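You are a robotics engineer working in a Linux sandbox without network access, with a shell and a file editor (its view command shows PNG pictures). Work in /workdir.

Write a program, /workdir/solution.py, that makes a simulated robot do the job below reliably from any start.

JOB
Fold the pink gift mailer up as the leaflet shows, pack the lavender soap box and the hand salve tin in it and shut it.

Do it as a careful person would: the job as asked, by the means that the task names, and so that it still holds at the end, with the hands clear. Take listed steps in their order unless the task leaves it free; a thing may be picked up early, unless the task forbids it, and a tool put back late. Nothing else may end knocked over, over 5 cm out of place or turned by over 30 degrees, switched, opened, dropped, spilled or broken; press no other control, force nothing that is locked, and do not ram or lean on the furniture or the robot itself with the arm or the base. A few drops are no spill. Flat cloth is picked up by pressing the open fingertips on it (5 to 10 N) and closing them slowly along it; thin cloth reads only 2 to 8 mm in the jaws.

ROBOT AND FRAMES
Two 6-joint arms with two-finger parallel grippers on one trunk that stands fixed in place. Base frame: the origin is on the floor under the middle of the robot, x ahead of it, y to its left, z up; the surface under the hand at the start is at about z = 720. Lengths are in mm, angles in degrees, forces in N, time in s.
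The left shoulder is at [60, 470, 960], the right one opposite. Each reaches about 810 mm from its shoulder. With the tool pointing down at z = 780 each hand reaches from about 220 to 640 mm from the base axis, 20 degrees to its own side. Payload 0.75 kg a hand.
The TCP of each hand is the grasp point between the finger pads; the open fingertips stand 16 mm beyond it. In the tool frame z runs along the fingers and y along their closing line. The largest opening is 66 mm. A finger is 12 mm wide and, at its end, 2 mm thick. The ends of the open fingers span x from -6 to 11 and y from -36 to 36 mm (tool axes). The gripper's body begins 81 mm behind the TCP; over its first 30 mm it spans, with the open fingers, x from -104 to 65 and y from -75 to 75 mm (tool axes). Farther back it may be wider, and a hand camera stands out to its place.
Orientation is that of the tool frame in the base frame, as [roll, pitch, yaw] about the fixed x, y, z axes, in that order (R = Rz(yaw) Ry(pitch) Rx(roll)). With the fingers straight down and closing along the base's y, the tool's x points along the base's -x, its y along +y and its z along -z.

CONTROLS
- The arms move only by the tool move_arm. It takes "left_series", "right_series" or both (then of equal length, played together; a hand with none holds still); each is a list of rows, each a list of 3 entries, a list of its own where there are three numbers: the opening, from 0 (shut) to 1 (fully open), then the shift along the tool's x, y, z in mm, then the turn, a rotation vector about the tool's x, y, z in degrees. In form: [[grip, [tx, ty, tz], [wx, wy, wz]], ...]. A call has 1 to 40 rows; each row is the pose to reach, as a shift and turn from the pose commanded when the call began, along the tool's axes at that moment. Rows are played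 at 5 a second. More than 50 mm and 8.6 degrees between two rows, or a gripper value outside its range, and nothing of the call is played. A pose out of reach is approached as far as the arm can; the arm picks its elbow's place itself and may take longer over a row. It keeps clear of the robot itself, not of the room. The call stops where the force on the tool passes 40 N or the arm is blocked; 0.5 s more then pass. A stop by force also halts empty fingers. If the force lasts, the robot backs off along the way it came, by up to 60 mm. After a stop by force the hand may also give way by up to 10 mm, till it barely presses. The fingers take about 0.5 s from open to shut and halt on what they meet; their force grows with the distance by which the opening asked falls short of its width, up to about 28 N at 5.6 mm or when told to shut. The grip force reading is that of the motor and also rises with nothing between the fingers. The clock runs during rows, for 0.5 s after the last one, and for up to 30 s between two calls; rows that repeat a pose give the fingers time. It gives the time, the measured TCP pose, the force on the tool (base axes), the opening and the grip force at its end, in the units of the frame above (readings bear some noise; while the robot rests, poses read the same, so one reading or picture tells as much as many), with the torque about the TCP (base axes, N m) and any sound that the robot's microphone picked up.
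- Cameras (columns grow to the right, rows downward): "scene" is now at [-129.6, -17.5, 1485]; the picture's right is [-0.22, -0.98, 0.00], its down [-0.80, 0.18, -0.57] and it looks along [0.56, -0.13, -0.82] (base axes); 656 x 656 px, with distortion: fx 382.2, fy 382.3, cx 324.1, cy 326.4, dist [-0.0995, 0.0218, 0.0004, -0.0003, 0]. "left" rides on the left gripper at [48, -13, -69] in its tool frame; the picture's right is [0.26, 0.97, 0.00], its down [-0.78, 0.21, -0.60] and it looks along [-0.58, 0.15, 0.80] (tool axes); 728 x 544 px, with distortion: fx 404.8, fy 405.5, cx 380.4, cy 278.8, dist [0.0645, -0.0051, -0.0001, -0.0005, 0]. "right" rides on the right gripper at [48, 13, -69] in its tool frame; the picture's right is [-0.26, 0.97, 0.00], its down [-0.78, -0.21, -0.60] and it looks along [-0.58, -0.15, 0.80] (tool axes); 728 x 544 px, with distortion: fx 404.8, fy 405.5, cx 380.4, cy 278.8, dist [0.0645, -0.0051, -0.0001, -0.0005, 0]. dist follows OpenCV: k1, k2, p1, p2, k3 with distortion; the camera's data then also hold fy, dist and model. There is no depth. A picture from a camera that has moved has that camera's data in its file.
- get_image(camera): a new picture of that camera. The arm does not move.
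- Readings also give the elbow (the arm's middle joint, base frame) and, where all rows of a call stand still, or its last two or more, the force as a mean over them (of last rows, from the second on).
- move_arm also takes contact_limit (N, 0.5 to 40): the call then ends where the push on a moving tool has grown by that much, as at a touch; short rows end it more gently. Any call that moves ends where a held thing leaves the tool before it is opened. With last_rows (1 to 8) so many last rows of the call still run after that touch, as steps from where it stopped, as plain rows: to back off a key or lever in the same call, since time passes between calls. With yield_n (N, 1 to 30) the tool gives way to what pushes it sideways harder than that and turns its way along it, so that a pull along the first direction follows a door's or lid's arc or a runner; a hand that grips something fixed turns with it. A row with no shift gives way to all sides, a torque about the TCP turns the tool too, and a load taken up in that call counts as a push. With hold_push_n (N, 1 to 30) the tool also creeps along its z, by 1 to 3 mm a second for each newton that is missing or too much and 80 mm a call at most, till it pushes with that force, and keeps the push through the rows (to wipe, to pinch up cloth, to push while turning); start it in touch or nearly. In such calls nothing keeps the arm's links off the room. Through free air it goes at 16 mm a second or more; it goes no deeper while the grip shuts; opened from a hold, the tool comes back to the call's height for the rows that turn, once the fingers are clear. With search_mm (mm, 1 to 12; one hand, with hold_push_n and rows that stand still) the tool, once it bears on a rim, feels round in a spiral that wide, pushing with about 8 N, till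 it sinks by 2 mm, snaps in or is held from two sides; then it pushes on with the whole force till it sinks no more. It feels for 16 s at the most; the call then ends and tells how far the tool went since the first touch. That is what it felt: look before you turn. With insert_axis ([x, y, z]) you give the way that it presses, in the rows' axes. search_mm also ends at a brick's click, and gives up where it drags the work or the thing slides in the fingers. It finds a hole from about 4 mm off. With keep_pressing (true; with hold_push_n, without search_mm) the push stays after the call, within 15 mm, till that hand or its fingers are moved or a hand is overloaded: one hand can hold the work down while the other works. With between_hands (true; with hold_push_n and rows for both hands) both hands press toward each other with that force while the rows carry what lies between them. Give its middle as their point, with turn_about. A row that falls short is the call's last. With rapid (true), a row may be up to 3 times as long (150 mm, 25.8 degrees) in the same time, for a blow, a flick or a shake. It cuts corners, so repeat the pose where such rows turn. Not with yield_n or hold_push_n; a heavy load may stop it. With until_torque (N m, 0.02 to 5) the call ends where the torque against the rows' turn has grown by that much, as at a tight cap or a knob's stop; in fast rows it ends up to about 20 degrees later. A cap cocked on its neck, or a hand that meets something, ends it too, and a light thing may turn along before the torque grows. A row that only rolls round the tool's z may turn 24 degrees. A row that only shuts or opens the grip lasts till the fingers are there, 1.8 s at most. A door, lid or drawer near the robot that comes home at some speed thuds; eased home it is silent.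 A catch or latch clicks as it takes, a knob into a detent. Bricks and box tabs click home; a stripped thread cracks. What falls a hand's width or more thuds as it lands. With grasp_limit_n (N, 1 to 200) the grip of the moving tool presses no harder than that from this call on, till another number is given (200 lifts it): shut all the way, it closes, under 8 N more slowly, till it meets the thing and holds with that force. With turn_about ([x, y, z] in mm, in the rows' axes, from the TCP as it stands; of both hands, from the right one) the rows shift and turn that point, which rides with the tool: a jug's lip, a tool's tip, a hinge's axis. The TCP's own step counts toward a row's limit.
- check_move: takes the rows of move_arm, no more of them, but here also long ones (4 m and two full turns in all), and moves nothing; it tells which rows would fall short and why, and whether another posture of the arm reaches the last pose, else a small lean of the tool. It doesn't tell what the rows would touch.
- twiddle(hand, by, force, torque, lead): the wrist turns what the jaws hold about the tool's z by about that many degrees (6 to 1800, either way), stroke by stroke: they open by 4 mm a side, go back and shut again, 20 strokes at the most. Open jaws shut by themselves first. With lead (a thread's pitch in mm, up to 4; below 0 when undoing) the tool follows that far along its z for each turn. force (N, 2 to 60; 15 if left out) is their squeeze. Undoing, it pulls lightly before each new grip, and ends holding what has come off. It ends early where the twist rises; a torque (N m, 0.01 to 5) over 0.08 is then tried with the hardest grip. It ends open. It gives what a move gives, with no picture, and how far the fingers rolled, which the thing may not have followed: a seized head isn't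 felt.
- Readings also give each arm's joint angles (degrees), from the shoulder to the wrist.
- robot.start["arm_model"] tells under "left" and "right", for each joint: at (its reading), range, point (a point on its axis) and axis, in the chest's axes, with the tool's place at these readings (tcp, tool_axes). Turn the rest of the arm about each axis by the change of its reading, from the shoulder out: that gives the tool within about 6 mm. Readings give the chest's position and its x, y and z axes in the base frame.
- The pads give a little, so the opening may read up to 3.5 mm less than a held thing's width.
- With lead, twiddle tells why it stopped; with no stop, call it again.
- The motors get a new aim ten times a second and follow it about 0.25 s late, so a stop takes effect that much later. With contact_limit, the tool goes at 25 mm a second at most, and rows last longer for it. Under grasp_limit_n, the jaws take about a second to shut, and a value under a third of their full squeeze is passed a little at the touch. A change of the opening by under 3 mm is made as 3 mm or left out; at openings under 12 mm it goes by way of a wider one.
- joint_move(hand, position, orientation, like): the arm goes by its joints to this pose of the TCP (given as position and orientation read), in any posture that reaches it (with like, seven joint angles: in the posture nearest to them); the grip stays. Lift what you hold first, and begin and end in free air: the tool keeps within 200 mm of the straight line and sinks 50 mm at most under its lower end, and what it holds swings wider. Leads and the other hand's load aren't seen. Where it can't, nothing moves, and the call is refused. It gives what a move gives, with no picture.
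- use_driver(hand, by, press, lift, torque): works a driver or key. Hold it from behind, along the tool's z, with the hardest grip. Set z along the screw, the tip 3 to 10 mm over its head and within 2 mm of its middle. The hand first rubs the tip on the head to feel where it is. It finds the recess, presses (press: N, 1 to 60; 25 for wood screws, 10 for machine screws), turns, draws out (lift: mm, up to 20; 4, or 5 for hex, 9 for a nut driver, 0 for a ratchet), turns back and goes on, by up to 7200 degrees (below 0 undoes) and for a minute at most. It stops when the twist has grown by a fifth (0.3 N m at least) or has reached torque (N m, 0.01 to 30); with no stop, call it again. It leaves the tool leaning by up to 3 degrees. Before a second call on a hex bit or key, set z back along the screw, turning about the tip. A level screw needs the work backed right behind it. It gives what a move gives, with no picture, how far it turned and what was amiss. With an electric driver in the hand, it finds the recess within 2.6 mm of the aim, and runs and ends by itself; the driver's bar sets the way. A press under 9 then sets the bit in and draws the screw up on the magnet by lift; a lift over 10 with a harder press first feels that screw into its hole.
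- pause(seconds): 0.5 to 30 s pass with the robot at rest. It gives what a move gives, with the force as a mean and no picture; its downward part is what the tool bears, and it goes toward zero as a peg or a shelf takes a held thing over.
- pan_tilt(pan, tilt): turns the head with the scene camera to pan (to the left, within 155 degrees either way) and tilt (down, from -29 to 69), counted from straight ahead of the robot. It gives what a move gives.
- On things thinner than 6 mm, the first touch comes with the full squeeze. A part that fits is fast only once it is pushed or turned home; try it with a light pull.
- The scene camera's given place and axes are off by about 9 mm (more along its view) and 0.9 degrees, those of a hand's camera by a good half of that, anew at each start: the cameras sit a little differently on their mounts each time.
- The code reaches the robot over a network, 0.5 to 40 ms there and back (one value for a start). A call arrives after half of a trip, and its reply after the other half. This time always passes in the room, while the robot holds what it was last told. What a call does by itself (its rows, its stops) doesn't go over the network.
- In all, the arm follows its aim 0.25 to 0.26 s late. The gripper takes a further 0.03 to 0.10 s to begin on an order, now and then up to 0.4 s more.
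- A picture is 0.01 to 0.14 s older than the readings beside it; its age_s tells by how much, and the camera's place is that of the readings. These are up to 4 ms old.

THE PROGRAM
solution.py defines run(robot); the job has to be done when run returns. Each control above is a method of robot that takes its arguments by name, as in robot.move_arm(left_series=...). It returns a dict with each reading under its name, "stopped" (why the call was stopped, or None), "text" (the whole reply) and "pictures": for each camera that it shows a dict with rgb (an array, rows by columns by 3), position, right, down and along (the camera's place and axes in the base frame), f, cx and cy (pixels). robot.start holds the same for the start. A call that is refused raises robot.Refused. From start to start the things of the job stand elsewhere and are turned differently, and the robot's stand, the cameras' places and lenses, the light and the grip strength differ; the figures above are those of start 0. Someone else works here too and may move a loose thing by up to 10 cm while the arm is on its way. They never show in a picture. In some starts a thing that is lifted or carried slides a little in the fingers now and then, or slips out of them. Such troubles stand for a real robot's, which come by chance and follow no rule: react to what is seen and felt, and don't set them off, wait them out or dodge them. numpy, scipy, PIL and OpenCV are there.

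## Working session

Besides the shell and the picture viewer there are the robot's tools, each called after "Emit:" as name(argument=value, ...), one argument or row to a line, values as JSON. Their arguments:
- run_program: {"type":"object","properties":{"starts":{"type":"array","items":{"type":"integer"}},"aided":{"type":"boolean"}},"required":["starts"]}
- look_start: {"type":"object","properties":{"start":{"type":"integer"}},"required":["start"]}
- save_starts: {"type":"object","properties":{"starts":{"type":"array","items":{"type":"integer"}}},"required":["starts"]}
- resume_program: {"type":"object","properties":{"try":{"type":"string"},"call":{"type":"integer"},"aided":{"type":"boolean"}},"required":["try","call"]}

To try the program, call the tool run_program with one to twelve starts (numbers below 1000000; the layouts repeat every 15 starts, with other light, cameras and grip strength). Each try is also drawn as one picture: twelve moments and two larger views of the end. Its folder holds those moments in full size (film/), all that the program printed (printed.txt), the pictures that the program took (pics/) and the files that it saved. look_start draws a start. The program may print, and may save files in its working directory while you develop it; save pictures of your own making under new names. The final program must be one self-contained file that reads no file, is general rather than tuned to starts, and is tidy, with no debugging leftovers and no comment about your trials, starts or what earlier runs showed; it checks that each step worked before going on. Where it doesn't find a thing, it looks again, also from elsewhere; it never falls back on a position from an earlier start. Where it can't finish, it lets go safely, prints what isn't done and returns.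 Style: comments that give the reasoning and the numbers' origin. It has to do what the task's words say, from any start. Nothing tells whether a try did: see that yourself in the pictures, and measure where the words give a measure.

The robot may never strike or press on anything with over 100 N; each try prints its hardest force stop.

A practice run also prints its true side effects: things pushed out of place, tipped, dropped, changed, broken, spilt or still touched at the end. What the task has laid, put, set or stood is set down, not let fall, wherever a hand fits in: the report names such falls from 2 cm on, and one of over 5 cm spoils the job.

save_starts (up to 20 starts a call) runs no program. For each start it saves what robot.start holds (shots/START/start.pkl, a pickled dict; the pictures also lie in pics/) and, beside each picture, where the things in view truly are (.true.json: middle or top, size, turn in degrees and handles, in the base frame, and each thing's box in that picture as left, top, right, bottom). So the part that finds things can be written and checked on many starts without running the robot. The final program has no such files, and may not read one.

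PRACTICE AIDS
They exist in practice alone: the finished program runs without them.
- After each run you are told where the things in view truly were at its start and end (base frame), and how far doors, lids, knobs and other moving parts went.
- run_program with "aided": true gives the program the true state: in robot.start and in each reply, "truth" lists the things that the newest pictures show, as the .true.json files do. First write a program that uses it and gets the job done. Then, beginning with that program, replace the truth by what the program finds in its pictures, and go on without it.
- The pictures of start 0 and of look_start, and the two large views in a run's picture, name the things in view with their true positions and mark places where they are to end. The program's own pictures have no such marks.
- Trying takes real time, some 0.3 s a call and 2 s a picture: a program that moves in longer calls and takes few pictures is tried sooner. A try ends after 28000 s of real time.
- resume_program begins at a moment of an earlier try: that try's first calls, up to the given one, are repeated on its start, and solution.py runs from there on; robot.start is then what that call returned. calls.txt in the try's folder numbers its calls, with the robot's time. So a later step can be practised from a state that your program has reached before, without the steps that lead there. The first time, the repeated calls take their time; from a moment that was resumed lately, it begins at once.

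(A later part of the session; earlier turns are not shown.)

```bash
cd /workdir && cat src/d_calib.py src/e_job.py
```

```text
# ---------------------------------------------------------------- calibration

# How large each of an arm's errors is likely to be (degrees and mm), in the order of Arm.errors.
ERROR_SIZES = vec(1, 1, 1, 2.5, 1.5, 1.5, 4, 4, 3, 0.3, 0.3, 3.5, 3.5, 3.5, 0.35, 0.35, 0.35)
# Hand attitudes from which the blank is viewed: lean toward the other arm, lean toward the robot,
# roll. They spread over the attitudes that the job uses, so that every joint's error shows.
SURVEY = [(20, 20, 0), (10, 25, -55), (45, 15, -30), (50, -10, 30), (40, 25, 70), (20, -10, 130), (-5, 0, 90),
          (0, 5, 30)]
# Corners of the gripper's rail, cameras and wrist, in the tool frame.
BODY = np.array([(x, y, z) for x in (-37, 33) for y in (-77, 77) for z in (-77, -103)]
                + [(67, y, z) for y in (-25, 25) for z in (-72, -97)]
                + [(x, y, z) for x, z in ((-120, -120), (-96, -93), (-75, -142)) for y in (-32, 32)]
                + [(x, y, -200) for x in (-40, 40) for y in (-30, 30)], float)
# The deck that carries the arms ends at x = 160 and z = 822; the robot keeps 13 mm more away from it.
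DECK_X, DECK_Z = 180.0, 840.0


def attitude(arm, inward, back, roll):
    return rot(-arm.side * inward * X) @ rot(back * Y) @ rot(-arm.side * roll * Z) @ DOWN


def clear_of_deck(tip, R):
    points = tip + (BODY - TIP) @ R.T
    return not ((points[:, 0] < DECK_X + 5) & (points[:, 2] < DECK_Z + 10)).any()


def viewpoint(arm, target, R, distance):
    """Fingertip place from which the hand's camera sees target in its picture's free upper middle."""
    ray = R @ arm.mount[1] @ unit([0, -0.15, 1])
    return target - distance * ray - R @ (arm.mount[0] - TIP)


def fit_errors(arms, shots, mailer):
    """Fits the arms' errors and the blank's place to shots: (arm, joints, camera pose in the mailer's frame)."""
    def unpack(x):
        return dict(zip(arms, x[3:].reshape(-1, 17))), Mailer(*x[:3])

    def misses(x):
        errors, m = unpack(x)
        out = []
        for arm, q, (C, R) in shots:
            tip, (c, A) = arm.pose(q, errors[arm])[0], arm.camera(q, errors[arm])
            turn = m.R @ R @ A.T
            # The miss is taken at the fingertips, where it matters; a picture is good to 0.3 mm and 0.08 degrees.
            out += [(m.at(*C) + turn @ (tip - c) - tip) / 0.3, rotvec(turn) / 0.08]
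        return np.concatenate(out + [e / ERROR_SIZES for e in errors.values()])

    start = np.concatenate([[mailer.x, mailer.y, mailer.yaw]] + [arm.errors for arm in arms])
    fit = least_squares(misses, start, loss="soft_l1", f_scale=3.0, x_scale="jac", max_nfev=30)
    errors, mailer = unpack(fit.x)
    for arm in arms:
        q = arm.joints(*arm.goal, arm.q)
        arm.errors = errors[arm]
        arm.goal = arm.pose(q)
    return mailer, 0.3 * np.linalg.norm(fit.fun[:6 * len(shots)].reshape(-1, 6)[:, :3], axis=1)


# Head directions (pan, tilt): the first has the work place and the tray in the picture's middle.
HEAD = [(-10, 57), (25, 50), (-45, 50), (0, 69)]


class Watcher(Hands):
    """Keeps track of the mailer with the cameras."""

    mailer = None
    scene_pose = None

    def look(self, arm):
        return View(self.robot.get_image(camera=arm.name)["pictures"][arm.name], arm.camera())

    def scene(self):
        return View(self.robot.get_image(camera="scene")["pictures"]["scene"], self.scene_pose, thin=3)

    def look_at(self, arm, target, attitudes):
        """A picture of target by a hand's camera, in the first of these attitudes that is in reach, or None."""
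        for R in attitudes:
            for distance in (230, 260, 290):
                tip = viewpoint(arm, target, R, distance)
                if tip[2] > 790 and clear_of_deck(tip, R) and arm.joints(tip, R, 1) is not None:
                    self.play({arm: self.swing(arm, tip, R, 1.0)})
                    return self.look(arm)
        return None

    def seek_blank(self):
        """The flat blank as the scene camera sees it before it is calibrated, and that view."""
        self.scene_pose = None
        for pan, tilt in HEAD:
            self.call("pan_tilt", pan=pan, tilt=tilt)
            view = self.scene()
            blank = find_blank(view)
            if blank is not None:
                blank, agreement = fit_mailer(view, blank, {})
                # The camera's own error, not yet known, makes up to half of the outline miss by a pixel.
                if agreement > 0.3:
                    return blank, view
        raise Failed("the flat mailer is not to be seen")

    def calibrate(self):
        """Finds the errors of both arms and of the scene camera, with the flat blank as the target."""
        self.go_home(*self.arms)
        self.mailer = before = self.seek_blank()[0]
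        shots = []
        for arm in self.arms:
            for angles in SURVEY:
                view = self.look_at(arm, before.at(0, 20), [attitude(arm, *angles)])
                if view is not None and locate_camera(view, before) > 100:
                    shots.append((arm, arm.q, (before.R.T @ (view.pose[0] - before.at(0, 0)), before.R.T @ view.pose[1])))
            self.go_home(arm)
            check(sum(shot[0] is arm for shot in shots) >= 4, f"the {arm.name} camera saw too little of the mailer")
        after, view = self.seek_blank()
        check(np.abs(after.place - before.place).max() < 2, "the mailer was moved during calibration")
        self.mailer, misses = fit_errors(self.arms, shots, before)
        D("calibrated", len(shots), misses.round(1), self.left.errors.round(1), self.right.errors.round(1))
        carry_camera(view, after, self.mailer)
        check(fit_camera(view, self.mailer, (4, 3, 2, 2)), "the scene camera could not be calibrated")
        self.scene_pose = view.pose

    def expect(self, folds):
        self.mailer = self.mailer.folded(folds)

    def update(self, *doubted):
        """Finds the mailer anew, and how far the doubted panels are folded; gives its folds."""
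        view = self.scene()
        # The hands shift it by a centimetre or so; someone else may have moved it by ten.
        for span, turn in (15, 5), (120, 40):
            m = search(view, self.mailer, span, turn)
            for name in doubted:
                m = likeliest(view, [m.folded({name: angle}) for angle in range(-10, 111, 10)])
            # The back wall carries the tall lid, so its angle shows well in every picture.
            measured = dict.fromkeys(("back", *doubted), 6.0)
            fitted, agreement = fit_mailer(view, search(view, m, 12, 4, 4), dict.fromkeys(CREASES, 2.0) | measured)
            D(f"   see {fitted.place} {agreement:.2f}", {name: round(fitted.folds[name]) for name in measured}, V(self, fitted))
            if agreement > 0.6:
                self.mailer = Mailer(*fitted.place, m.folds | {name: fitted.folds[name] for name in measured})
                return self.mailer.folds
        raise Failed("the mailer is not to be seen as it should be")
```

```bash
cd /workdir && cat src/f_fold.py
```

```text
# ---------------------------------------------------------------- folding the walls

# Places (x, y, yaw) of the mailer at which the wrists reach what they have to: to start the back ear,
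# to roll the back wall over, and for all the rest. At yaw -90 the lid points away from the robot.
NEAR = (297.0, 18.0, -90.0)
MIDDLE = (352.0, 10.0, -95.0)
WORK = (402.0, 15.0, -90.0)


def spring(angle, length):
    """Torque (N mm) of a crease of this length while it is folded to this angle; it yields from 12 degrees on."""
    return 0.0138 * length * min(angle, 12 + 0.44 * (angle - 12))


def sink(R, grip):
    """How far the lowest corner of the fingers' ends lies below their middle."""
    return 6 * abs(R[2, 0]) + (grip * OPENING / 2 + 2) * abs(R[2, 1])


class Folder(Watcher):
    """Folds the walls. A crease springs back to about 0.56 of what it was folded past 12 degrees, so each is overfolded."""

    def other(self, arm):
        return self.left if arm is self.right else self.right

    def tool(self, toward_wrist, closing, camera):
        """Tool frame from directions in the mailer's frame; the camera comes on the side given."""
        m = self.mailer
        R = aim(-m.way(*toward_wrist), m.way(*closing))
        return R if R[:, 0] @ m.way(*camera) > 0 else R @ rot(180 * Z)

    def lies_at(self, place, shift, turn):
        off = self.mailer.place - place
        return np.hypot(*off[:2]) < shift and abs(off[2]) < turn

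    def press(self, arm, u, v, R, grip=0.0, force=17.0, above=60, w=CARD):
        """Holds the mailer down with the fingertips at (u, v); left to itself it slides at under 1 N."""
        spot = self.mailer.at(u, v, w + sink(R, grip))
        self.play({arm: self.reach(arm, spot + 6 * Z, R, grip, above * Z)})
        self.go(arm, (spot,), (None, None, None, -6 * Z), step=3)
        tip, A = arm.pose()
        if grip:
            # Both fingertips are to bear alike, so a slant of the line between them is taken out.
            R = rot(np.degrees(A[2, 1]) * unit(np.cross(Z, A[:, 1]))) @ R
        self.go(arm, (vec(*spot[:2], tip[2]), R, None, -force * Z), step=3)
        D(f"   press {arm.name} h {tip[2] - spot[2]:.1f} slant {66 * A[2, 1]:.1f} F {arm.force}")

    def hold_flap(self, arm):
        """Holds the mailer by the flat side wall on this hand's side; open fingers keep it from turning."""
        s = -arm.side
        self.press(arm, 153 * s, 0, self.tool((0.68 * s, 0, 0.73), (0, 1, 0), (s, 0, -1)), 1.0, 18)

    def leave_flap(self, arm):
        self.let_go(arm, (arm.goal[0] + self.mailer.way(-arm.side, 0, 1) * 90,))

    def drag(self, place):
        """Slides the mailer under the fingertips of both hands, which press on its flat side walls."""
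        m = self.mailer
        spots = {arm: vec(-135 * arm.side, -8, CARD) for arm in self.arms}
        # Near the robot the hands lean forward, so that their bodies stay clear of the deck.
        tools = {arm: attitude(arm, 25, np.interp(m.at(*spots[arm])[0], (220, 330), (30, 5)), 0) for arm in self.arms}
        for arm in self.arms:
            spots[arm][2] += sink(tools[arm], 0)
        self.play({arm: self.reach(arm, m.at(*spots[arm]) + 6 * Z, tools[arm], 0.0, vec(0, 50 * arm.side, 60))
                   for arm in self.arms})
        self.both(*[[(m.at(*spots[arm]),), (None, None, None, -10 * Z)] for arm in self.arms], step=3)
        # The fingertips slip by about a tenth of the way, and the table holds back with 3.5 N at each.
        way = 1.1 * (place - m.place)
        count = int(max(np.hypot(*way[:2]), 2.4 * abs(way[2])) / 2.5) + 1
        places = [m.moved(m.place + way * k / count) for k in range(count + 1)]
        self.play({arm: [(b.at(*spot), tools[arm], 0.0, -10 * Z + 3.5 * unit(b.at(*spot) - a.at(*spot)))
                         for a, b in zip(places, places[1:])] for arm, spot in spots.items()})
        self.both(*[[(arm.pose()[0], None, None, -10 * Z), (None, None, None, 0), (arm.pose()[0] + 10 * Z,),
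                     (arm.pose()[0] + vec(0, 100 * arm.side, 70),)] for arm in self.arms])
        self.mailer = m.moved(place)

    def bring(self, place):
        for _ in range(4):
            if self.lies_at(place, 8, 3.5):
                return
            self.drag(place)
            self.update()
        check(self.lies_at(place, 8, 3.5), "the mailer could not be slid to its place")

    def nail(self, out, lean, camera, opening=OPENING, aside=(0, 0)):
        """Tool frame that leans out over an edge, and the way from the outer fingertip to the tips' middle."""
        o = vec(*out, 0)
        R = self.tool(o * sin(lean) + Z * cos(lean) + vec(*aside, 0), o * cos(lean) - Z * sin(lean), camera)
        return R, -np.sign(R[:, 1] @ self.mailer.way(*o)) * R[:, 1] * opening / 2

    def nip(self, arm, edge, out, camera, tilt, aside=(0, 0)):
        """Starts a flat panel's crease, since no finger gets under card that lies on the table.

        One fingertip stands just behind the crease, the other squeezes the cut edge, and the hand tips back
        on the first. The edge then stays some 8 mm off the table."""
        m = self.mailer
        o = m.way(*out, 0)
        heel = m.at(*edge, CARD + 6 * np.hypot(*aside)) - OPENING * o

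        def at(lean, off=0.0, up=0.0):
            R, nail = self.nail(out, lean, camera, aside=aside)
            return heel - nail + off * o + up * Z, R

        self.play({arm: self.reach(arm, *at(4.5, 5, 8), 1.0, 50 * Z)})
        # At 4.5 degrees the outer fingertip hangs 5.2 mm below the inner one, which so clears the card.
        self.go(arm, at(4.5, 5, 2.2), (*at(4.5, -1, 2.2), None, -1.5 * o), (), step=3)
        arm.bearing = arm.goal[1].T @ (heel - at(4.5)[0])
        self.go(arm, at(2.2, -1), (None, None, None, -15 * Z - 0.5 * o), step=3)
        # 6.5 N carry the edge up by friction, and are far from buckling the card.
        self.go(arm, (None, None, 0.0), (), (), at(1.6, -1), (), (), grasp_limit_n=6.5)
        T(self, "nipped", arm)
        self.go(arm, *[at(a, -1) for a in (1, 0.3, -0.5, -2, -4, *np.arange(-8, -tilt, -6), -tilt)])
        T(self, "tilted", arm)
        held = arm.width
        self.call("pause", seconds=3)
        self.go(arm, (None, None, 1.0), (None, None, None, 0), at(-tilt, 5, 8), at(0, 7, 25), grasp_limit_n=200)
        arm.bearing = np.zeros(3)
        # With the panel between them the fingers stay over 55 mm apart.
        check(held > 48, "the fingers slid over the card's edge")

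    def ear_grasp(self, wall, under=0.0, back=0.0, ear=None):
        """Pose that holds the right back ear while the back wall is folded so far.

        The ear is bent in at first, to keep the hand off the table, and out at last, for the same reason."""
        ear = np.interp(wall, (12, 100, 155), (50, 0, -55)) if ear is None else ear
        R, t = self.mailer.folded({"back": wall, "right back ear": ear}).frame("right back ear")
        d = vec(cos(30), sin(30), 0)
        return t + R @ (vec(112, 90, CARD / 2 + under) + back * d), aim(-R @ d, R @ Z)

    def take_flat_ear(self):
        """Gets hold of the right back ear; the long lid makes the flat back wall too heavy to start by its edge."""
        arm, other = self.right, self.left
        self.bring(NEAR)
        self.hold_flap(other)
        self.update()
        self.nip(arm, (144.9, 86), (1, 0), (0, -1, 0), 30, (0, -0.12))
        self.go(arm, (arm.goal[0] + vec(0, -60, 60),))
        self.leave_flap(other)
        self.update()
        self.bring(MIDDLE)
        mark(self, "moved")
        self.press(other, -20, 40, self.tool((-0.6, -0.1, 0.8), (0, 1, 0), (-1, 0, -1)))
        self.update()
        m, R = self.mailer, self.ear_grasp(12)[1]
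        # With the fingers half open, the lower one runs along the table and under the ear's edge.
        low = m.at(112, 90, 3.5) + np.sign(R[2, 1]) * R[:, 1] * OPENING / 4
        d = m.way(cos(15), sin(15), 0)
        start = low + 45 * d
        self.bend_wrist(arm, start + vec(-30, -90, 140), R, -1)
        self.play({arm: self.reach(arm, start + 5 * Z, R, 0.5, 50 * Z)})
        self.go(arm, (start,), (start - 15 * d, None, None, -2 * d), (start - 22 * d + 4 * Z,), step=4)
        T(self, "under", arm, expect={"right back ear": 20})
        self.go(arm, (low + 5 * Z, None, None, 0), step=6)
        self.go(arm, (self.ear_grasp(4, 8)[0], None, 0.3), (*self.ear_grasp(12), 0.0), (), step=4)
        T(self, "pinched", arm, other, expect={"right back ear": 50, "back": 12})
        self.let_go(other, (other.goal[0] + m.way(-0.5, 0, 1) * 40,))
        self.hold_flap(other)
        return 12

    def take_raised_ear(self):
        """Gets hold of the right back ear where the back wall is already part of the way up."""
        arm = self.right
        self.bring(MIDDLE)
        self.hold_flap(self.left)
        folds = self.update("back", "right back ear")
        wall, ear = folds["back"], folds["right back ear"]
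        tip, R = self.ear_grasp(wall, 0, 60, ear)
        self.bend_wrist(arm, tip + vec(-30, -60, 100), R, -1)
        self.go(arm, (tip, R, 0.6), self.ear_grasp(wall, ear=ear), (None, None, 0.0), ())
        return wall

    def raise_back(self):
        arm = self.right
        wall = self.update("back")["back"]
        if wall > 74:
            return
        wall = self.take_flat_ear() if wall < 15 else self.take_raised_ear()
        check(arm.width > 1, "the fingers missed the back ear")
        self.go(arm, *[self.ear_grasp(a) for a in (*np.arange(wall + 8, 151, 10), 155)], step=8)
        T(self, "rolled", arm, expect={"back": 155, "right back ear": -55})
        # The lid meets the table at about 146 degrees. Held there, the crease creeps to rest at 85.
        self.go(arm, (None, None, None, -18 * Z), ())
        self.call("pause", seconds=12)
        T(self, "pressed", arm, expect={"back": 155, "right back ear": -55})
        self.go(arm, (None, None, None, 0), *[self.ear_grasp(a) for a in range(140, 99, -10)],
                self.ear_grasp(86, ear=5), step=10)
        self.go(arm, (None, None, 0.5), self.ear_grasp(86, 0, 60, 5), (self.ear_grasp(86, 0, 60, 5)[0] + vec(0, -60, 100),))
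        self.go_home(arm)
        self.leave_flap(self.left)
        self.expect({"back": 85, "right back ear": -5, "left back ear": -10})
        check(self.update("back")["back"] > 74, "the back wall does not stand")

    def front_push(self, angle, edge_push=0.0):
        """The stop at which the outer finger's flat inside bears on the front wall, folded to this angle."""
        m = self.mailer
        o = m.way(0, -1, 0)
        lean, opening = np.interp(angle, (90, 150), (12, 25)), np.interp(angle, (60, 100), (OPENING, 32))
        R, nail = self.nail((0, -1), lean, (-1, 0, 0), opening)
        ray, normal = o * cos(angle) + Z * sin(angle), Z * cos(angle) - o * sin(angle)
        # The fingertip reaches this far past the wall's edge, so that the edge cannot slip off it.
        depth = np.interp(angle, (9, 45, 75), (7.5, 8, 15))
        along = o * sin(lean) + Z * cos(lean) if angle < 90 - lean else ray
        # The spot lies left of the thumb notch; it moves right as the wall rises, to stay in the wrist's range.
        edge = m.at(np.interp(angle, (15, 70), (-42, -32)), -59.1, CARD / 2) + 62.8 * ray - CARD / 2 * normal
        force = spring(angle, 180) / (62.8 - depth) * normal - edge_push * ray
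        return edge - depth * along + nail, R, opening / OPENING, force

    def raise_front(self):
        arm = self.right
        wall = self.update("front")["front"]
        if wall > 70:
            return
        self.bring(WORK)
        self.hold_flap(self.left)
        self.update()
        m, o = self.mailer, self.mailer.way(0, -1, 0)
        if wall < 25:
            self.nip(arm, (55, -121.9), (0, -1), (-1, 0, 0), 32)
            R, nail = self.nail((0, -1), 12, (-1, 0, 0))
            foot = m.at(-42, -121.9, 1.5) + nail
            self.go(arm, (foot + 5 * o + 20 * Z, R), (foot + 5 * o + 10 * Z,))
            self.go(arm, (foot + 4 * o,), (foot - 2 * o, None, None, -3 * o), (), step=5)
            # Low down the finger lifts the edge by friction, so it pushes 2.5 N toward the crease.
            self.go(arm, *[self.front_push(a, np.interp(a, (20, 45), (2.5, 0))) for a in (12, 15, 20, 25, 32, 40, 48)], step=10)
            T(self, "48", arm, self.left, expect={"front": 48})
            wall = 48
        else:
            tip, R, grip, _ = self.front_push(wall)
            self.play({arm: self.reach(arm, tip + 12 * o, R, grip, 60 * Z)})
        self.go(arm, *[self.front_push(a) for a in (*np.arange(wall + 8, 140, 8), 143)], step=10)
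        self.go(arm, (self.front_push(152)[0], None, None, -15 * Z), ())
        self.call("pause", seconds=10)
        T(self, "pressed", arm, expect={"front": 152})
        self.go(arm, *[(*self.front_push(a)[:3], 0) for a in (145, 130, 110, 90, 72)], (m.at(-30, -68, 100),), step=15)
        self.go(arm, (m.at(120, -60, 130),), (m.at(220, -30, 130),))
        self.leave_flap(self.left)
        self.expect({"front": 85, "right front ear": -10, "left front ear": -10})
        check(self.update("front")["front"] > 70, "the front wall does not stand")

    def fold_ear(self, arm, wall):
        """Sweeps an ear in with the shut fingertips, low down, where the push does not tip its wall."""
        m, s, e = self.mailer, -arm.side, 1 if wall == "back" else -1
        ear = f"{arm.name} {wall} ear"

        def at(angle, r, force=1.0):
            # As it follows the ear round, the hand turns away from the wall and the lid above it.
            k = np.interp(angle, (45, 135), (0, 1))
            b = k * (28 if e > 0 else -17)
            R = self.tool((s * cos(b), -sin(b), 1.25 - 0.25 * k), (s * sin(b), cos(b), -0.45 * k * (e > 0)), (-s, 0, 1))
            A, t = m.folded({ear: angle}).frame(ear)
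            n = A[:, 2]
            tip = t + A @ vec(s * (89.75 + r), e * 77, 0) - n * (6 * abs(n @ R[:, 0]) + 2 * abs(n @ R[:, 1]))
            return vec(*tip[:2], TABLE + 14), R, 0.0, force * spring(angle, 58) / r * n

        out = m.way(s, 0, 0)
        start, R = at(0, 47)[:2]
        start = start + m.way(0, e, 0) * 32
        self.play({arm: self.reach(arm, start + 25 * out + 15 * Z, R, 0.0, 25 * Z)})
        # Folded to 155 degrees, the ear comes to rest at 80.
        self.go(arm, (start,), *[at(a, np.interp(a, (0, 45, 90, 155), (47, 43, 35, 42))) for a in (*range(0, 151, 15), 155)],
                step=12)
        T(self, ear, arm, expect={ear: 155})
        back = [at(a, r, 0) for a, r in ((135, 43), (115, 45), (95, 47), (75, 48))]
        self.go(arm, *back, (back[-1][0] + 20 * out,), (back[-1][0] + 55 * out + 20 * Z,), step=15)
        self.expect({ear: 82})

    def fold_ears(self, arm):
        walls = {f"{arm.name} {wall} ear": wall for wall in ("back", "front")}
        folds = self.update(*walls)
        self.bring(WORK)
        self.hold_flap(self.other(arm))
        for ear, wall in walls.items():
            if folds[ear] < 55:
                self.update()
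                self.fold_ear(arm, wall)
        self.leave_flap(self.other(arm))
        self.go(arm, (arm.goal[0] + self.mailer.way(-arm.side, 0, 1) * 60,))
        folds = self.update(*walls)
        check(all(folds[ear] > 45 for ear in walls), f"the {arm.name} ears are not folded in")
        # A folded ear is seen edge on, so the picture tells its angle only roughly.
        self.expect(dict.fromkeys(walls, 82))

    def hold_wall(self, arm):
        """Takes hold of the finished side wall and draws the mailer back to the work place by it."""
        s = -arm.side
        R = self.tool((0, -sin(18), cos(18)), (1, 0, 0), (0, -1, 0))
        self.play({arm: self.reach(arm, self.mailer.at(89.8 * s, -12, 38), R, 24 / OPENING, 55 * Z)})
        self.go(arm, (None, None, 0.0), (), ())
        # Outer wall, ear and inner wall together read 8 mm.
        check(5 < arm.width < 12, f"the fingers missed the {arm.name} wall")
        self.update()
        m, to = self.mailer, self.mailer.moved(WORK)
        turn = to.R @ m.R.T
        self.go(arm, (to.at(0, 0) + turn @ (arm.goal[0] - m.at(0, 0)), turn @ arm.goal[1]), (None, None, None, -5 * Z),
                step=10, turn=3)
        self.mailer = to

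    def square_walls(self, arm):
        """Pushes the back and front walls upright, so that their ears lie low enough for the side wall to go over."""
        s, m = -arm.side, self.mailer
        R = self.tool((0.9 * s, 0.35, 1), (-0.35 * s, 0.9, 0), (-s, 0, 1))
        self.play({arm: self.reach(arm, m.at(100 * s, 108, 105), R, 0.0, m.way(s, 0, 0.3) * 75)})
        self.go(arm, (m.at(100 * s, 56, 105),), (m.at(100 * s, 95, 105),), (m.at(175 * s, 85, 120),), step=15)
        R = self.tool((0.9 * s, -0.4, 1), (0.4 * s, 0.9, 0), (-s, 0, 1))
        self.go(arm, (m.at(150 * s, -90, 75), R), (m.at(70 * s, -85, 48),))
        self.go(arm, (m.at(70 * s, -63.5, 48), None, None, 0.5 * m.way(0, 1, 0)), (), (m.at(70 * s, -80, 48), None, None, 0),
                (m.at(150 * s, -80, 80),), step=12)

    def side_stop(self, arm, u, w, lean, opening=0.0, force=(0, 0)):
        """The stop with the inner fingertip at (u, w), leaning outward; force is outward and upward."""
        s, m = -arm.side, self.mailer
        closing = vec(s * cos(lean), 0, -sin(lean))
        # Upright, the hand leans to the front as well, to keep its body off the lid.
        front = np.interp(lean, (0, 20, 38, 45), (17, 13, 4, 0)) if opening else 0
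        R = self.tool((s * sin(lean) * cos(front), -sin(front), cos(lean) * cos(front)), closing, (0, -1, 0))
        return (m.at(s * u, -15, w) + m.way(*closing) * opening / 2, R, opening / OPENING,
                m.R @ vec(s * force[0], 0, force[1]))

    def curl(self, arm, angle, r, lean):
        """The stop that holds the inner wall at this angle off the outer one, r mm from their crease.

        The outer finger stays at the outer wall, so the hand's squeeze does the folding and the box stays put."""
        u, w = 86.6 - r * sin(angle) - CARD / 2 * cos(angle), 66 - r * cos(angle)
        return self.side_stop(arm, u, w, lean, (95 - u) / cos(lean))

    def raise_side(self, arm):
        """Gets under the started side flap, stands it up and leads its inner wall over the ears."""
        def at(*stop):
            return self.side_stop(arm, *stop)

        name = arm.name
        self.play({arm: self.reach(arm, *at(232, 8, 37)[:3], 40 * Z)})
        self.go(arm, at(230, 2, 37), at(220, 2, 37, 0, (-2.5, 0)), at(218, 10, 40, 0, (-2.5, 0.4)),
                at(215, 23, 45, 0, (-2, 0.4)), step=4)
        T(self, "under", arm, expect={f"{name} inner": 20, f"{name} outer": 7})
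        self.go(arm, *[at(93.2 + r * cos(a), r * sin(a), 50, opening, (-1, 0.4)) for a, r, opening in
                       ((20, 118, 0), (32, 115, 0), (45, 112, 0), (60, 110, 0), (75, 108, 10), (88, 104, 25))], step=10)
        T(self, "up", arm, expect={f"{name} inner": 17, f"{name} top": 10, f"{name} outer": 80})
        self.go(arm, at(78, 95, 55, 40), at(68, 84, 56, 48), at(62, 72, 54, 56), step=6)
        self.go(arm, self.curl(arm, 75, 28, 48), self.curl(arm, 60, 32, 38), step=5)
        T(self, "curl 60", arm, expect={f"{name} inner": 60, f"{name} top": 60, f"{name} outer": 88})

    def close_side(self, arm):
        """Squeezes the inner wall against the outer one and pushes it down, so that its tabs go into their slots."""
        name = arm.name
        self.go(arm, *[self.curl(arm, *g) for g in ((45, 40, 22), (32, 48, 8), (22, 50, 0))], step=5, turn=5)
        T(self, "curl 22", arm, expect={f"{name} outer": 90, f"{name} inner": 83, f"{name} top": 75})
        self.go(arm, *[self.curl(arm, *g) for g in ((14, 46, 0), (7, 42, 0), (0, 38, 0))], step=3)
        self.go(arm, (None, None, 0.0), (), ())
        T(self, "squeezed", arm, expect={f"{name} outer": 90, f"{name} inner": 110, f"{name} top": 70})
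        # With a light grip the fingers slide down the wall and drag the inner wall along.
        self.go(arm, (), (), (), grasp_limit_n=7)
        self.go(arm, (None, None, None, -10 * Z), (self.curl(arm, 0, 46, 0)[0],), (), step=4)
        T(self, "slid", arm)
        self.go(arm, (None, None, None, 0), (None, None, 0.3), (), (arm.goal[0] + 70 * Z,), grasp_limit_n=200)

    def seat_side(self, arm):
        s, m = -arm.side, self.mailer
        self.go(arm, (m.at(87 * s, -5, 85), self.tool((0.1 * s, -0.34, 1), (1, 0, 0), (0, -1, 0)), 0.0))
        self.go(arm, (m.at(87 * s, -5, 68),), (None, None, None, -18 * Z), (), (), step=5)
        T(self, "seated", arm)
        self.let_go(arm, (arm.goal[0] + 50 * Z,), (arm.goal[0] + m.way(s, -0.1, 0.4) * 170,))

    def roll_side(self, arm):
        s, other = -arm.side, self.other(arm)
        self.update()
        if arm is self.right:
            self.bring(WORK)
            self.hold_flap(other)
        else:
            self.hold_wall(other)
        self.update()
        self.nip(arm, (224.1 * s, -8), (s, 0), (0, 1, 0), 30)
        self.go(arm, (arm.goal[0] + self.mailer.way(s, 0, 1) * 80,))
        self.expect({f"{arm.name} inner": 9})
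        if arm is self.right:
            # Held by the far flap, the floor would lift off the table as this wall goes up.
            self.let_go(other, (other.goal[0] + self.mailer.way(-0.3, 0, 1) * 100, None, 0.0))
            self.press(other, -10, -14, self.tool((-0.48, -0.07, 0.87), (0, 1, 0), (1, 0, 1)), above=90)
        self.update()
        self.square_walls(arm)
        self.raise_side(arm)
        # The other hand is now in the way.
        self.go(other, (None, None, 0.35 * (other is self.right), 0), (other.goal[0] + 80 * Z,),
                (other.goal[0] + self.mailer.way(-s, 0, 0.8) * 180,))
        self.close_side(arm)
        self.expect({f"{arm.name} {name}": 90 for name in ("outer", "top", "inner", "back ear", "front ear")}
                    | {"front": 87, "back": 87})
        self.update()
        self.seat_side(arm)
        outer, top, inner = (f"{arm.name} {name}" for name in ("outer", "top", "inner"))
        folds = self.update(outer, top)
        check(folds[outer] > 75 and folds[top] > 55, f"the {arm.name} wall is not locked")
        self.expect({outer: 90, top: 90, inner: 90})
```

```bash
cd /workdir && cat src/g_pack.py src/h_run.py dev/build.py dev/harness.py
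```

```text
# ---------------------------------------------------------------- packing and shutting


class Packer(Folder):
    """Packs the gifts and shuts the lid."""

    def settle(self):
        """Finds the made-up box, and draws it back if it has got too far from the work place."""
        self.update()
        if not self.lies_at(WORK, 16, 6):
            self.hold_wall(self.right)
            self.go(self.right, (None, None, 0.35, 0), (self.right.goal[0] + 80 * Z,), (self.mailer.at(220, -30, 130),))
            self.update()

    def placing(self):
        """The right hand's attitude in the box: it leans to the front, which keeps its body off the lid."""
        return self.tool((0, -sin(20), cos(20)), (1, 0, 0), (0, -1, 0))

    def seek(self, gift):
        """Looks for a gift on the table, then in the box, then with the hand's camera round the box."""
        arm, m = self.right, self.mailer
        found = find_gift(self.scene(), gift)
        if found is not None and np.abs(m.R.T @ (found[0] - m.at(0, 0)))[0] > 90:
            return found
        self.go(arm, (m.at(200, -20, 130), self.placing(), 1.0), (m.at(0, -25, 125),))
        found = find_gift(self.look(arm), gift)
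        self.go(arm, (m.at(200, -20, 130),))
        for target in (m.at(170, 0), vec(370, -350, TABLE), vec(270, -250, TABLE)) if found is None else ():
            view = self.look_at(arm, target, [attitude(arm, 10, 10, roll) for roll in (0, 40)])
            found = view and find_gift(view, gift)
            if found is not None:
                break
        check(found is not None, f"the {gift.name} is not to be seen")
        return found

    def is_packed(self, gift, centre, angle):
        """Whether a gift lies in its half of the box, clear of where the wings and the tuck come down."""
        m = self.mailer
        u, v, _ = m.R.T @ (centre - m.at(0, 0))
        skew = abs(cos(angle - m.yaw)) if gift.length > gift.width else 0
        half_u, half_v = (gift.width + skew * gift.length) / 2, (gift.length + skew * gift.width) / 2
        D(f"   {gift.name} at u {u:.1f} v {v:.1f} skew {skew:.2f}")
        return abs(u - gift.slot) < 24 and abs(u) + half_u < 77 and half_u - abs(u) < 12 and -51 < v - half_v and v + half_v < 60

    def grasp_pose(self, gift, centre, angle):
        """Across the gift's width, in the attitude that suits the arm best; the tips stay 6 mm off the floor."""
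        arm, m, placing = self.right, self.mailer, self.placing()
        final = arm.joints(m.at(gift.slot, 0, 90), placing, 1)
        check(final is not None, "the box is out of reach")

        def ease(R):
            q = arm.joints(centre, R, 1)
            return -np.inf if q is None else min(q[4], 40) - 0.1 * np.abs(q - final).sum()

        in_box = np.abs(m.R.T @ (centre - m.at(0, 0)))[0] < 90
        if gift.length > gift.width:
            turns = [(angle - m.yaw) % 180 - 90, (angle - m.yaw) % 180 + 90][:2 - in_box]
        else:
            turns = [0] if in_box else range(0, 360, 30)
        return centre + 6 * Z, max((rot(turn * Z) @ placing for turn in turns), key=ease)

    def pick(self, gift, centre, angle):
        arm = self.right
        # The gift is looked at again from just above, till it lies where the hand was aimed.
        for _ in range(3):
            tip, R = self.grasp_pose(gift, centre, angle)
            self.play({arm: self.reach(arm, tip - 75 * R[:, 2], R, 1.0, 40 * Z)})
            found = find_gift(self.look(arm), gift)
            check(found is not None, f"the {gift.name} is gone from where it was seen")
            shift = np.linalg.norm(found[0] - centre)
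            centre, angle = found
            D(f"   {gift.name} shift {shift:.1f}", centre, round(angle))
            if shift < 15:
                break
        tip, R = self.grasp_pose(gift, centre, angle)
        self.go(arm, (tip - 35 * R[:, 2], R), (tip,), step=15)
        T(self, "at", arm)
        # 8 N hold ten times its weight and do not dent a carton.
        self.go(arm, (None, None, 0.0), (), (), (), grasp_limit_n=8)
        T(self, "gripped", arm)
        check(abs(arm.width - gift.width) < 5, f"the fingers missed the {gift.name}")
        return arm.pose()[0][2] - FOOT

    def put_in(self, gift, height):
        """Carries the held gift, low while it can, and sets it down in the box; height is the tips' above its foot."""
        arm, m = self.right, self.mailer
        spot = m.at(gift.slot, -5, CARD + height)
        in_box = np.abs(m.R.T @ (arm.goal[0] - m.at(0, 0)))[0] < 90
        # The arm sags by 7 mm out here, which leaves the gift 10 mm over the wall.
        over_wall = [(m.at(190, -10, 45 + height), self.placing()), (m.at(150, -10, 85 + height),), (spot + 82 * Z,)]
        self.go(arm, (arm.goal[0] + 25 * Z,), *[] if in_box else over_wall, step=25)
        T(self, "over", arm)
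        if arm.width > gift.width - 8:
            self.go(arm, (spot + 8 * Z, self.placing()), step=15)
            self.go(arm, (spot, None, None, -2 * Z), (), step=3)
            T(self, "down", arm)
        # The fingers open only a little, since the other gift may lie beside them.
        spot = arm.pose()[0] - m.way(np.sign(gift.slot), 0, 0) * 2
        self.go(arm, (spot, None, (gift.width + 7) / OPENING, 0), (vec(*spot[:2], TABLE + 100),), step=15, grasp_limit_n=200)
        self.go(arm, (m.at(200, -20, 130),))

    def pack(self, gift):
        self.go_home(self.left)
        for _ in range(4):
            self.settle()
            found = self.seek(gift)
            if self.is_packed(gift, *found):
                return
            self.put_in(gift, self.pick(gift, *found))
        raise Failed(f"the {gift.name} does not lie in the box")

    def beside(self, arm, lean, camera):
        """Fingers that point at the lid's edge from the side, one before it and one behind."""
        return self.tool((-arm.side * cos(lean), 0, sin(lean)), (0, 1, 0), (0, 0, camera))

    def pinch_tuck(self, arm):
        R = self.beside(arm, 25, 1)
        self.play({arm: self.reach(arm, self.mailer.on("tuck", -60 * arm.side, 277, CARD / 2), R, 0.5, -90 * R[:, 2])})
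        self.go(arm, (None, None, 0.0), (), (None, None, None, -8 * Z))
        T(self, "pinched", arm)
        check(arm.width > 1, "the fingers missed the tuck")

    def unpinch(self, arm):
        self.go(arm, (None, None, None, 0), (None, None, 0.5), (arm.goal[0] - 130 * arm.goal[1][:, 2],))

    def fold_wing(self, arm):
        """While the other hand holds the lid, one finger folds a wing right over and squeezes it against the other."""
        s, other, wing = -arm.side, self.other(arm), arm.name + " wing"
        self.settle()
        self.go_home(other)
        self.pinch_tuck(other)
        self.update()
        m, R = self.mailer, self.beside(arm, 15, -1)
        A, t = m.frame("lid")
        hinge, o, n = t + A @ vec(81.7 * s, 190, CARD / 2), s * A[:, 0], A[:, 2]
        off = m.way(s, 0, 0.2) * 60

        def at(along, ahead, opening, force=2.0):
            """The front fingertip so far out from the crease and before the lid."""
            normal = unit(n * along - o * ahead)
            return hinge + along * o + (ahead - opening / 2) * n, R, opening / OPENING, force * normal

        self.play({arm: self.reach(arm, *at(36, -22, 10)[:3], off)})
        sweep = (36, 0, 25), (36, 18, 42), (32, 37, 58), (18, 46, 64), (2, 48, 64), (-20, 43, 56), (-35, 26, 34)
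        # Squeezed flat on the lid, the wing comes to rest at 90 degrees.
        self.go(arm, *[at(*k) for k in sweep], (hinge - 36 * o + n * CARD / 2, None, 0.0, 0), (), step=10)
        T(self, f"{wing} squeezed", arm, expect={wing: 178})
        layers = arm.width
        self.go(arm, at(-33, 30, 45, 0), at(-15, 47, 64, 0), at(10, 48, 64, 0), at(30, 45, 64, 0), step=12)
        self.go(arm, (arm.goal[0] + 2 * off,))
        self.unpinch(other)
        # Lid and wing together read 6 mm, the lid alone 2.
        check(layers > 4, f"the fingers missed the {wing}")
        self.expect({wing: 90})
        check(self.update(wing)[wing] > 60, f"the {wing} is not folded in")
        self.expect({wing: 90})

    def fold_tuck(self):
        """Folds the tuck to 100 degrees only. It rests at 56, and its spring against the front wall keeps the lid shut."""
        arm = self.right
        self.pinch_tuck(arm)
        m = self.mailer
        A, t = m.frame("tuck")
        spot, R = A.T @ (arm.goal[0] - t), A.T @ arm.goal[1]

        def at(angle):
            A, t = m.folded({"tuck": angle}).frame("tuck")
            return t + A @ spot, A @ R, None, 0

        self.go(arm, *[at(a) for a in range(0, 101, 10)], turn=5)
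        T(self, "tuck 100", arm, expect={"tuck": 100})
        self.call("pause", seconds=6)
        self.go(arm, *[at(a) for a in range(90, 59, -10)])
        self.unpinch(arm)
        self.go(arm, (m.at(200, 20, 240),))
        self.expect({"tuck": 56})
        check(self.update("tuck")["tuck"] > 35, "the tuck is not folded")

    def lid_hand(self, tilt):
        """The right hand's attitude astride the lid, and the way from its back finger to its front one."""
        lean = np.interp(tilt, (-48, 0, 20), (60, 25, 14))
        R = self.tool((sin(lean), -cos(lean) * sin(tilt), cos(lean) * cos(tilt)), (0, cos(tilt), sin(tilt)), (-1, 0, 0))
        return R, self.mailer.way(0, -cos(tilt), -sin(tilt))

    def lid_push(self, angle, tilt, v=220, opening=OPENING, gap=0.0, force=1.0):
        """The stop with the back fingertip on the lid, which is folded to this angle."""
        R, ahead = self.lid_hand(tilt)
        A, t = self.mailer.folded({"lid": angle}).frame("lid")
        back = t + A @ vec(0, v, -gap - 6 * abs(A[:, 2] @ R[:, 0]))
        return back + ahead * opening / 2, R, opening / OPENING, force * A[:, 2]

    def ridge_pinch(self, angle, fold):
        """The stop with one fingertip on the lid and one on the tuck, so that the opening sets the fold between them."""
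        R, ahead = self.lid_hand(min(angle + fold / 2 - 90, 18))
        m = self.mailer.folded({"lid": angle, "tuck": fold})
        front, n = m.on("tuck", 0, 269), m.frame("lid")[0][:, 2]
        opening = (front - m.on("lid", 0, 200)) @ n / (ahead @ n)
        force = np.interp(fold, (60, 100), (0.5, 2.2)) * m.frame("tuck")[0][:, 2]
        return front - ahead * opening / 2, R, opening / OPENING, force

    def lid_angle(self):
        """How far the lid is down. From the front a lid that is ajar has the outline of a shut one, so a hand looks from the side."""
        m = self.mailer
        view = self.look_at(self.right, m.at(40, 0, 70), [attitude(self.right, 35, 0, roll) for roll in (90, 60)])
        check(view is not None, "the lid cannot be looked at")
        states = [(0, 56), (20, 56), (40, 56), (50, 56), (60, 56), (70, 70), (80, 80), (90, 90)]
        self.mailer = likeliest(view, [m.folded({"lid": lid, "tuck": tuck}) for lid, tuck in states])
        D("   lid", self.mailer.folds["lid"])
        return self.mailer.folds["lid"]

    def shut(self):
        arm, other = self.right, self.left
        self.settle()
        # The left hand's open fingers hold the box down by the outer edge of its left wall, clear of the lid.
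        R = self.tool((-sin(35), 0, cos(35)), (0, 1, 0), (1, 0, 1))
        self.press(other, -94.5, -18, R, 1.0, 15, w=65.8 - 6 * sin(35))
        folds = self.update()
        if folds["tuck"] < 35:
            self.fold_tuck()
        mark(self, "flaps")
        m = self.mailer
        if m.folds["lid"] < 30:
            self.play({arm: self.reach(arm, *self.lid_push(0, -48, gap=8)[:3], m.way(0.3, 0.5, 0.8) * 70)})
            self.go(arm, *[self.lid_push(a, a - 50) for a in (0, 10, 20, 30, 40, 48)], step=6)
        else:
            self.play({arm: self.reach(arm, *self.lid_push(m.folds["lid"], -2, gap=5)[:3], 50 * Z)})
        T(self, "lid 48", arm, other, expect={"lid": 48})
        self.expect({"lid": 55})
        # The tuck's edge clears the front wall only if it is folded past 110 degrees while the lid passes 60.
        self.go(arm, *[self.ridge_pinch(48, a) for a in (60, 70, 80, 90, 97, 104, 111, 118)], step=5)
        T(self, "tuck 118", arm, expect={"lid": 48, "tuck": 118})
        self.go(arm, *[self.ridge_pinch(*k) for k in ((54, 118), (60, 118), (65, 116), (70, 112))], step=5)
        T(self, "in", arm, expect={"lid": 70, "tuck": 112})
        self.go(arm, self.lid_push(71, 14, 195, 52), *[self.lid_push(a, 10, 195) for a in (74, 80, 88)], step=6)
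        self.go(arm, self.lid_push(90, 10, 195, force=4), ())
        T(self, "press", arm, expect={"lid": 90, "tuck": 90})
        # Time lets the lid's crease creep, so that it springs back the less.
        self.call("pause", seconds=10)
        self.let_go(arm, (arm.goal[0] + 60 * Z,), (arm.goal[0] + m.way(1, 0, 0.5) * 170,))
        self.leave_flap(other)
        self.go_home(other)
        self.expect({"lid": 90, "tuck": 90})
        self.update()
        check(self.lid_angle() > 85, "the lid does not stay shut")


# ---------------------------------------------------------------- the job


def steps_of(job):
    """The leaflet's steps, with the packing put in while the box is still wide open."""
    left, right = job.arms
    return [("finding the mailer", job.calibrate),
            ("the back wall", job.raise_back),
            ("the front wall", job.raise_front),
            ("the right ears", job.fold_ears, right),
            ("the left ears", job.fold_ears, left),
            ("the right wall", job.roll_side, right),
            ("the left wall", job.roll_side, left),
            ("packing the soap", job.pack, SOAP),
            ("packing the tin", job.pack, TIN),
            ("the right wing", job.fold_wing, right),
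            ("the left wing", job.fold_wing, left),
            ("shutting the lid", job.shut)]


def attempt(job, step, *arguments):
    """Runs a step up to four times; each begins by looking how things stand. Gives the last trouble, or None."""
    for _ in range(4):
        try:
            return step(*arguments)
        except Failed as why:
            trouble = why
            F(job, why)
        with suppress(Failed):
            job.withdraw()
    return trouble


def run(robot):
    job = Packer(robot)
    steps = steps_of(job)
    for k, (_, *step) in enumerate(steps):
        trouble = attempt(job, *step)
        if trouble:
            print(f"Stopped because {trouble}. Not done: {', '.join(name for name, *_ in steps[k:])}.")
            return
    with suppress(Failed):
        job.go_home(*job.arms)
    print("The mailer is folded, packed and shut.")
import sys,glob,pickle,os
exp=sys.argv[1]; res=None
if len(sys.argv)>2:
    f=glob.glob(f'/workdir/runs/{sys.argv[2]}*/state_{sys.argv[3]}.pk')[0]; res=open(f,'rb').read(); print('resume',f,'call',pickle.loads(res)[0])
s=''.join(open(f).read() for f in sorted(glob.glob('/workdir/src/[a-y]_*.py')))+f'RESUME={res!r}\nUNTIL={os.environ.get("UNTIL")!r}\n'+open('/workdir/dev/geo.py').read()+open('/workdir/dev/harness.py').read()+open(f'/workdir/dev/{exp}.py').read()
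compile(s,'solution.py','exec'); open('/workdir/solution.py','w').write(s)
import pickle, time, sys
np.set_printoptions(precision=1, suppress=True, linewidth=220)
class Spy:
    def __init__(s, robot, n=0):
        s.r=robot; s.start=robot.start; s.Refused=robot.Refused; s.n=n; s.truth={}; s.job=None
    def __getattr__(s, name):
        f=getattr(s.r,name)
        def call(**kw):
            r=f(**kw); s.n+=1
            for t in r.get('truth') or []: s.truth[t['name'].replace('pink gift mailer ','')]=dict(t,n=s.n)
            if name!='move_arm' and 'heard' in r['text']: print('   MSG',s.n,name,[l for l in r['text'].split('\n') if 'heard' in l])
            if name=='move_arm':
                for l in r['text'].split('\n'):
                    if not l.startswith(('time','left_','right_','chest','head','left joints','right joints')): print('   MSG',s.n,l[:200])
            if name=='get_image' and s.job is not None and not DRY:
                c=kw['camera']; j=s.job; arm=getattr(j,c) if c!='scene' else None
                pickle.dump(dict(pic=r['pictures'][c],cam=c,pose=arm.camera() if arm else getattr(j,'scene_pose',None),truth=r.get('truth'),hands=[(*a.pose(),a.width) for a in j.arms],mailer=(lambda m:(m.x,m.y,m.yaw,dict(m.folds)))(j.mailer) if getattr(j,'mailer',None) else None),open(f'p{s.n:03d}_{c}.pkl','wb'))
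                cv2.imwrite(f'p{s.n:03d}_{c}.png',r['pictures'][c]['rgb'][...,::-1])
            return r
        return call
def dump(o):
    if isinstance(o,Mailer): return ('M',o.x,o.y,o.yaw,o.folds)
    return o
def mark(j,name):
    st={k:dump(v) for k,v in j.__dict__.items() if k not in('robot','arms','left','right','reply')}
    pickle.dump((j.robot.n,st,[a.__dict__ for a in j.arms]),open(f'state_{name}.pk','wb')); print('MARK',name,'call',j.robot.n,'t',j.reply.get('time'))
def begin(robot):
    if not RESUME:
        j=Packer(Spy(robot))
    else:
        n,st,arms=pickle.loads(RESUME); j=Packer.__new__(Packer); j.robot=Spy(robot,n); j.arms=(Arm.__new__(Arm),Arm.__new__(Arm)); j.left,j.right=j.arms
        for a,d in zip(j.arms,arms): a.push=np.zeros(3); a.bearing=np.zeros(3); a.__dict__.update(d); a.log=[]
        for k,v in st.items(): setattr(j,k,Mailer(*v[1:]) if isinstance(v,tuple) and len(v) and isinstance(v[0],str) and v[0]=='M' else v)
        j.reply=robot.start
    j.robot.job=j; JOB.append(j)
    return j
SHORT={'front wall':'F','back wall':'B','lid':'lid','tuck flap':'tuck','right front ear':'rfe','right back ear':'rbe','left front ear':'lfe','left back ear':'lbe','right outer wall':'rO','right wall top':'rT','right inner wall':'rI','left outer wall':'lO','left wall top':'lT','left inner wall':'lI','right lid wing':'rW','left lid wing':'lW'}
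def mine(k): return k.replace(' wall top',' top').replace(' wall','').replace(' flap','').replace('lid wing','wing')
def true_mailer(j):
    """the truth, carried into the calibrated frame"""
    t=j.robot.truth; P=[];Q=[]; old=getattr(j,'tfolds',{}); j.tfolds=old=old|{mine(k):t[k]['now'] for k in SHORT if k in t}
    if 'pink gift mailer' not in t: return j.mailer
    b=t['pink gift mailer']
    for k in('right back ear','left back ear','right lid wing','left lid wing','right front ear','left front ear'):
        w='front wall' if 'front' in k else 'back wall'
        if k in t and w in t and t[k]['n']>t[w]['n'] and not b['tilt'] and abs(old.get('lid',0))<2 and t[w]['now']>40:
            a=rot(-b['yaw']*Z)@t[k]['axis']; a=a*np.sign(a[2]); t[w]=dict(t[w],now=np.degrees(np.arctan2(a[2],a[1]*(-1 if 'front' in k else 1)))); old[mine(w)]=t[w]['now']
    n=t['pink gift mailer']['n']; m0=Mailer(0,0,0,old)
    for k in SHORT:
        if k in t and t[k]['n']==n and mine(k) in('front','back','right outer','left outer'):
            P.append(m0.on(mine(k),*PANELS[mine(k)][1],1.35)[:2]); Q.append(t[k]['pivot'][:2])
    b=t['pink gift mailer']; P=np.array(P+[(0,0)]); Q=np.array(Q+[b['centre'][:2]])
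    f=least_squares(lambda x:np.r_[(P@rot(x[2]*Z)[:2,:2].T+x[:2]-Q).ravel(),x[2]-b['yaw']],[*b['centre'][:2],b['yaw']]).x
    if not hasattr(j,'toff'): j.toff=vec(j.mailer.x,j.mailer.y,j.mailer.yaw)-f
    return Mailer(*(f+j.toff),old)
LAST={}; JOB=[]; SHOTS=[]; DRY=False
def T(j,tag='',*arms,pic=False,expect=None):
    t=j.robot.truth; b=t.get('pink gift mailer'); n=j.robot.n; M=j.mailer
    if M is None: return
    m=true_mailer(j) if b else (M.folded(expect) if expect else M)
    if DRY and not hasattr(j,'toff'): j.toff=np.zeros(3)
    s=f"[{n}] {tag}: "+' '.join(f"{v}={t[k]['now']:.0f}" for k,v in SHORT.items() if k in t and abs(t[k]['now']-LAST.get(k,0))>.9); LAST.update({k:t[k]['now'] for k in SHORT if k in t and abs(t[k]['now']-LAST.get(k,0))>.9})
    if b: s+=f" | off {(M.R.T@(m.at(0,0)-M.at(0,0)))[:2]} {m.yaw-M.yaw:.1f}"+(f" tilt {b['tilt']} z {b['centre'][2]}" if b['tilt'] or b['centre'][2]>722 else '')
    H=[(*a.pose(),a.width) for a in j.arms]
    for a in arms:
        i=j.arms.index(a)
        if DRY: s+=f" | {a.name[0]} q {a.q.round().astype(int)} "+' '.join(clash(m,*H[i],1.0,H[1-i])); continue
        s+=f" | {a.name[0]} miss {(M.R.T@(a.pose()[0]-a.goal[0])).round()} F {(M.R.T@a.force).round()} w {a.width:.0f} ".replace('. ',' ').replace('.]',']')+' '.join(clash(m,*H[i],1.0,H[1-i]))
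    print(' '.join(s.split()))
    if pic:
        im=np.vstack([draw(m,H,e,330,.8) for e in ((0.01,-1,.05),(1,.3,.7))]); cv2.putText(im,f'{n} {tag}',(3,15),0,.5,(0,0,0)); SHOTS.append(im)
        S=SHOTS[-10:]; S=S+[S[0]*0]*(-len(S)%5 if len(S)>5 else 0); cv2.imwrite('views.png',np.vstack([np.hstack(S[i:i+5]) for i in range(0,len(S),5)]))

def D(*a): print(*a)
def V(j,fitted):
    if not j.robot.truth.get('pink gift mailer'): return ''
    keep=j.mailer; j.mailer=fitted; m=true_mailer(j); j.mailer=keep
    return f'err {fitted.place-m.place}'
def F(j,e):
    import traceback; print('RETRY',j.robot.n,e,[(x.name,x.lineno) for x in traceback.extract_tb(e.__traceback__)][1:]); T(j,'failed')
    j.fails=getattr(j,'fails',0)+1; mark(j,f'fail{j.fails}')
    if DRY or j.fails>MAXFAIL: raise Stop(str(e))
class Stop(Exception): pass
MAXFAIL=3
```

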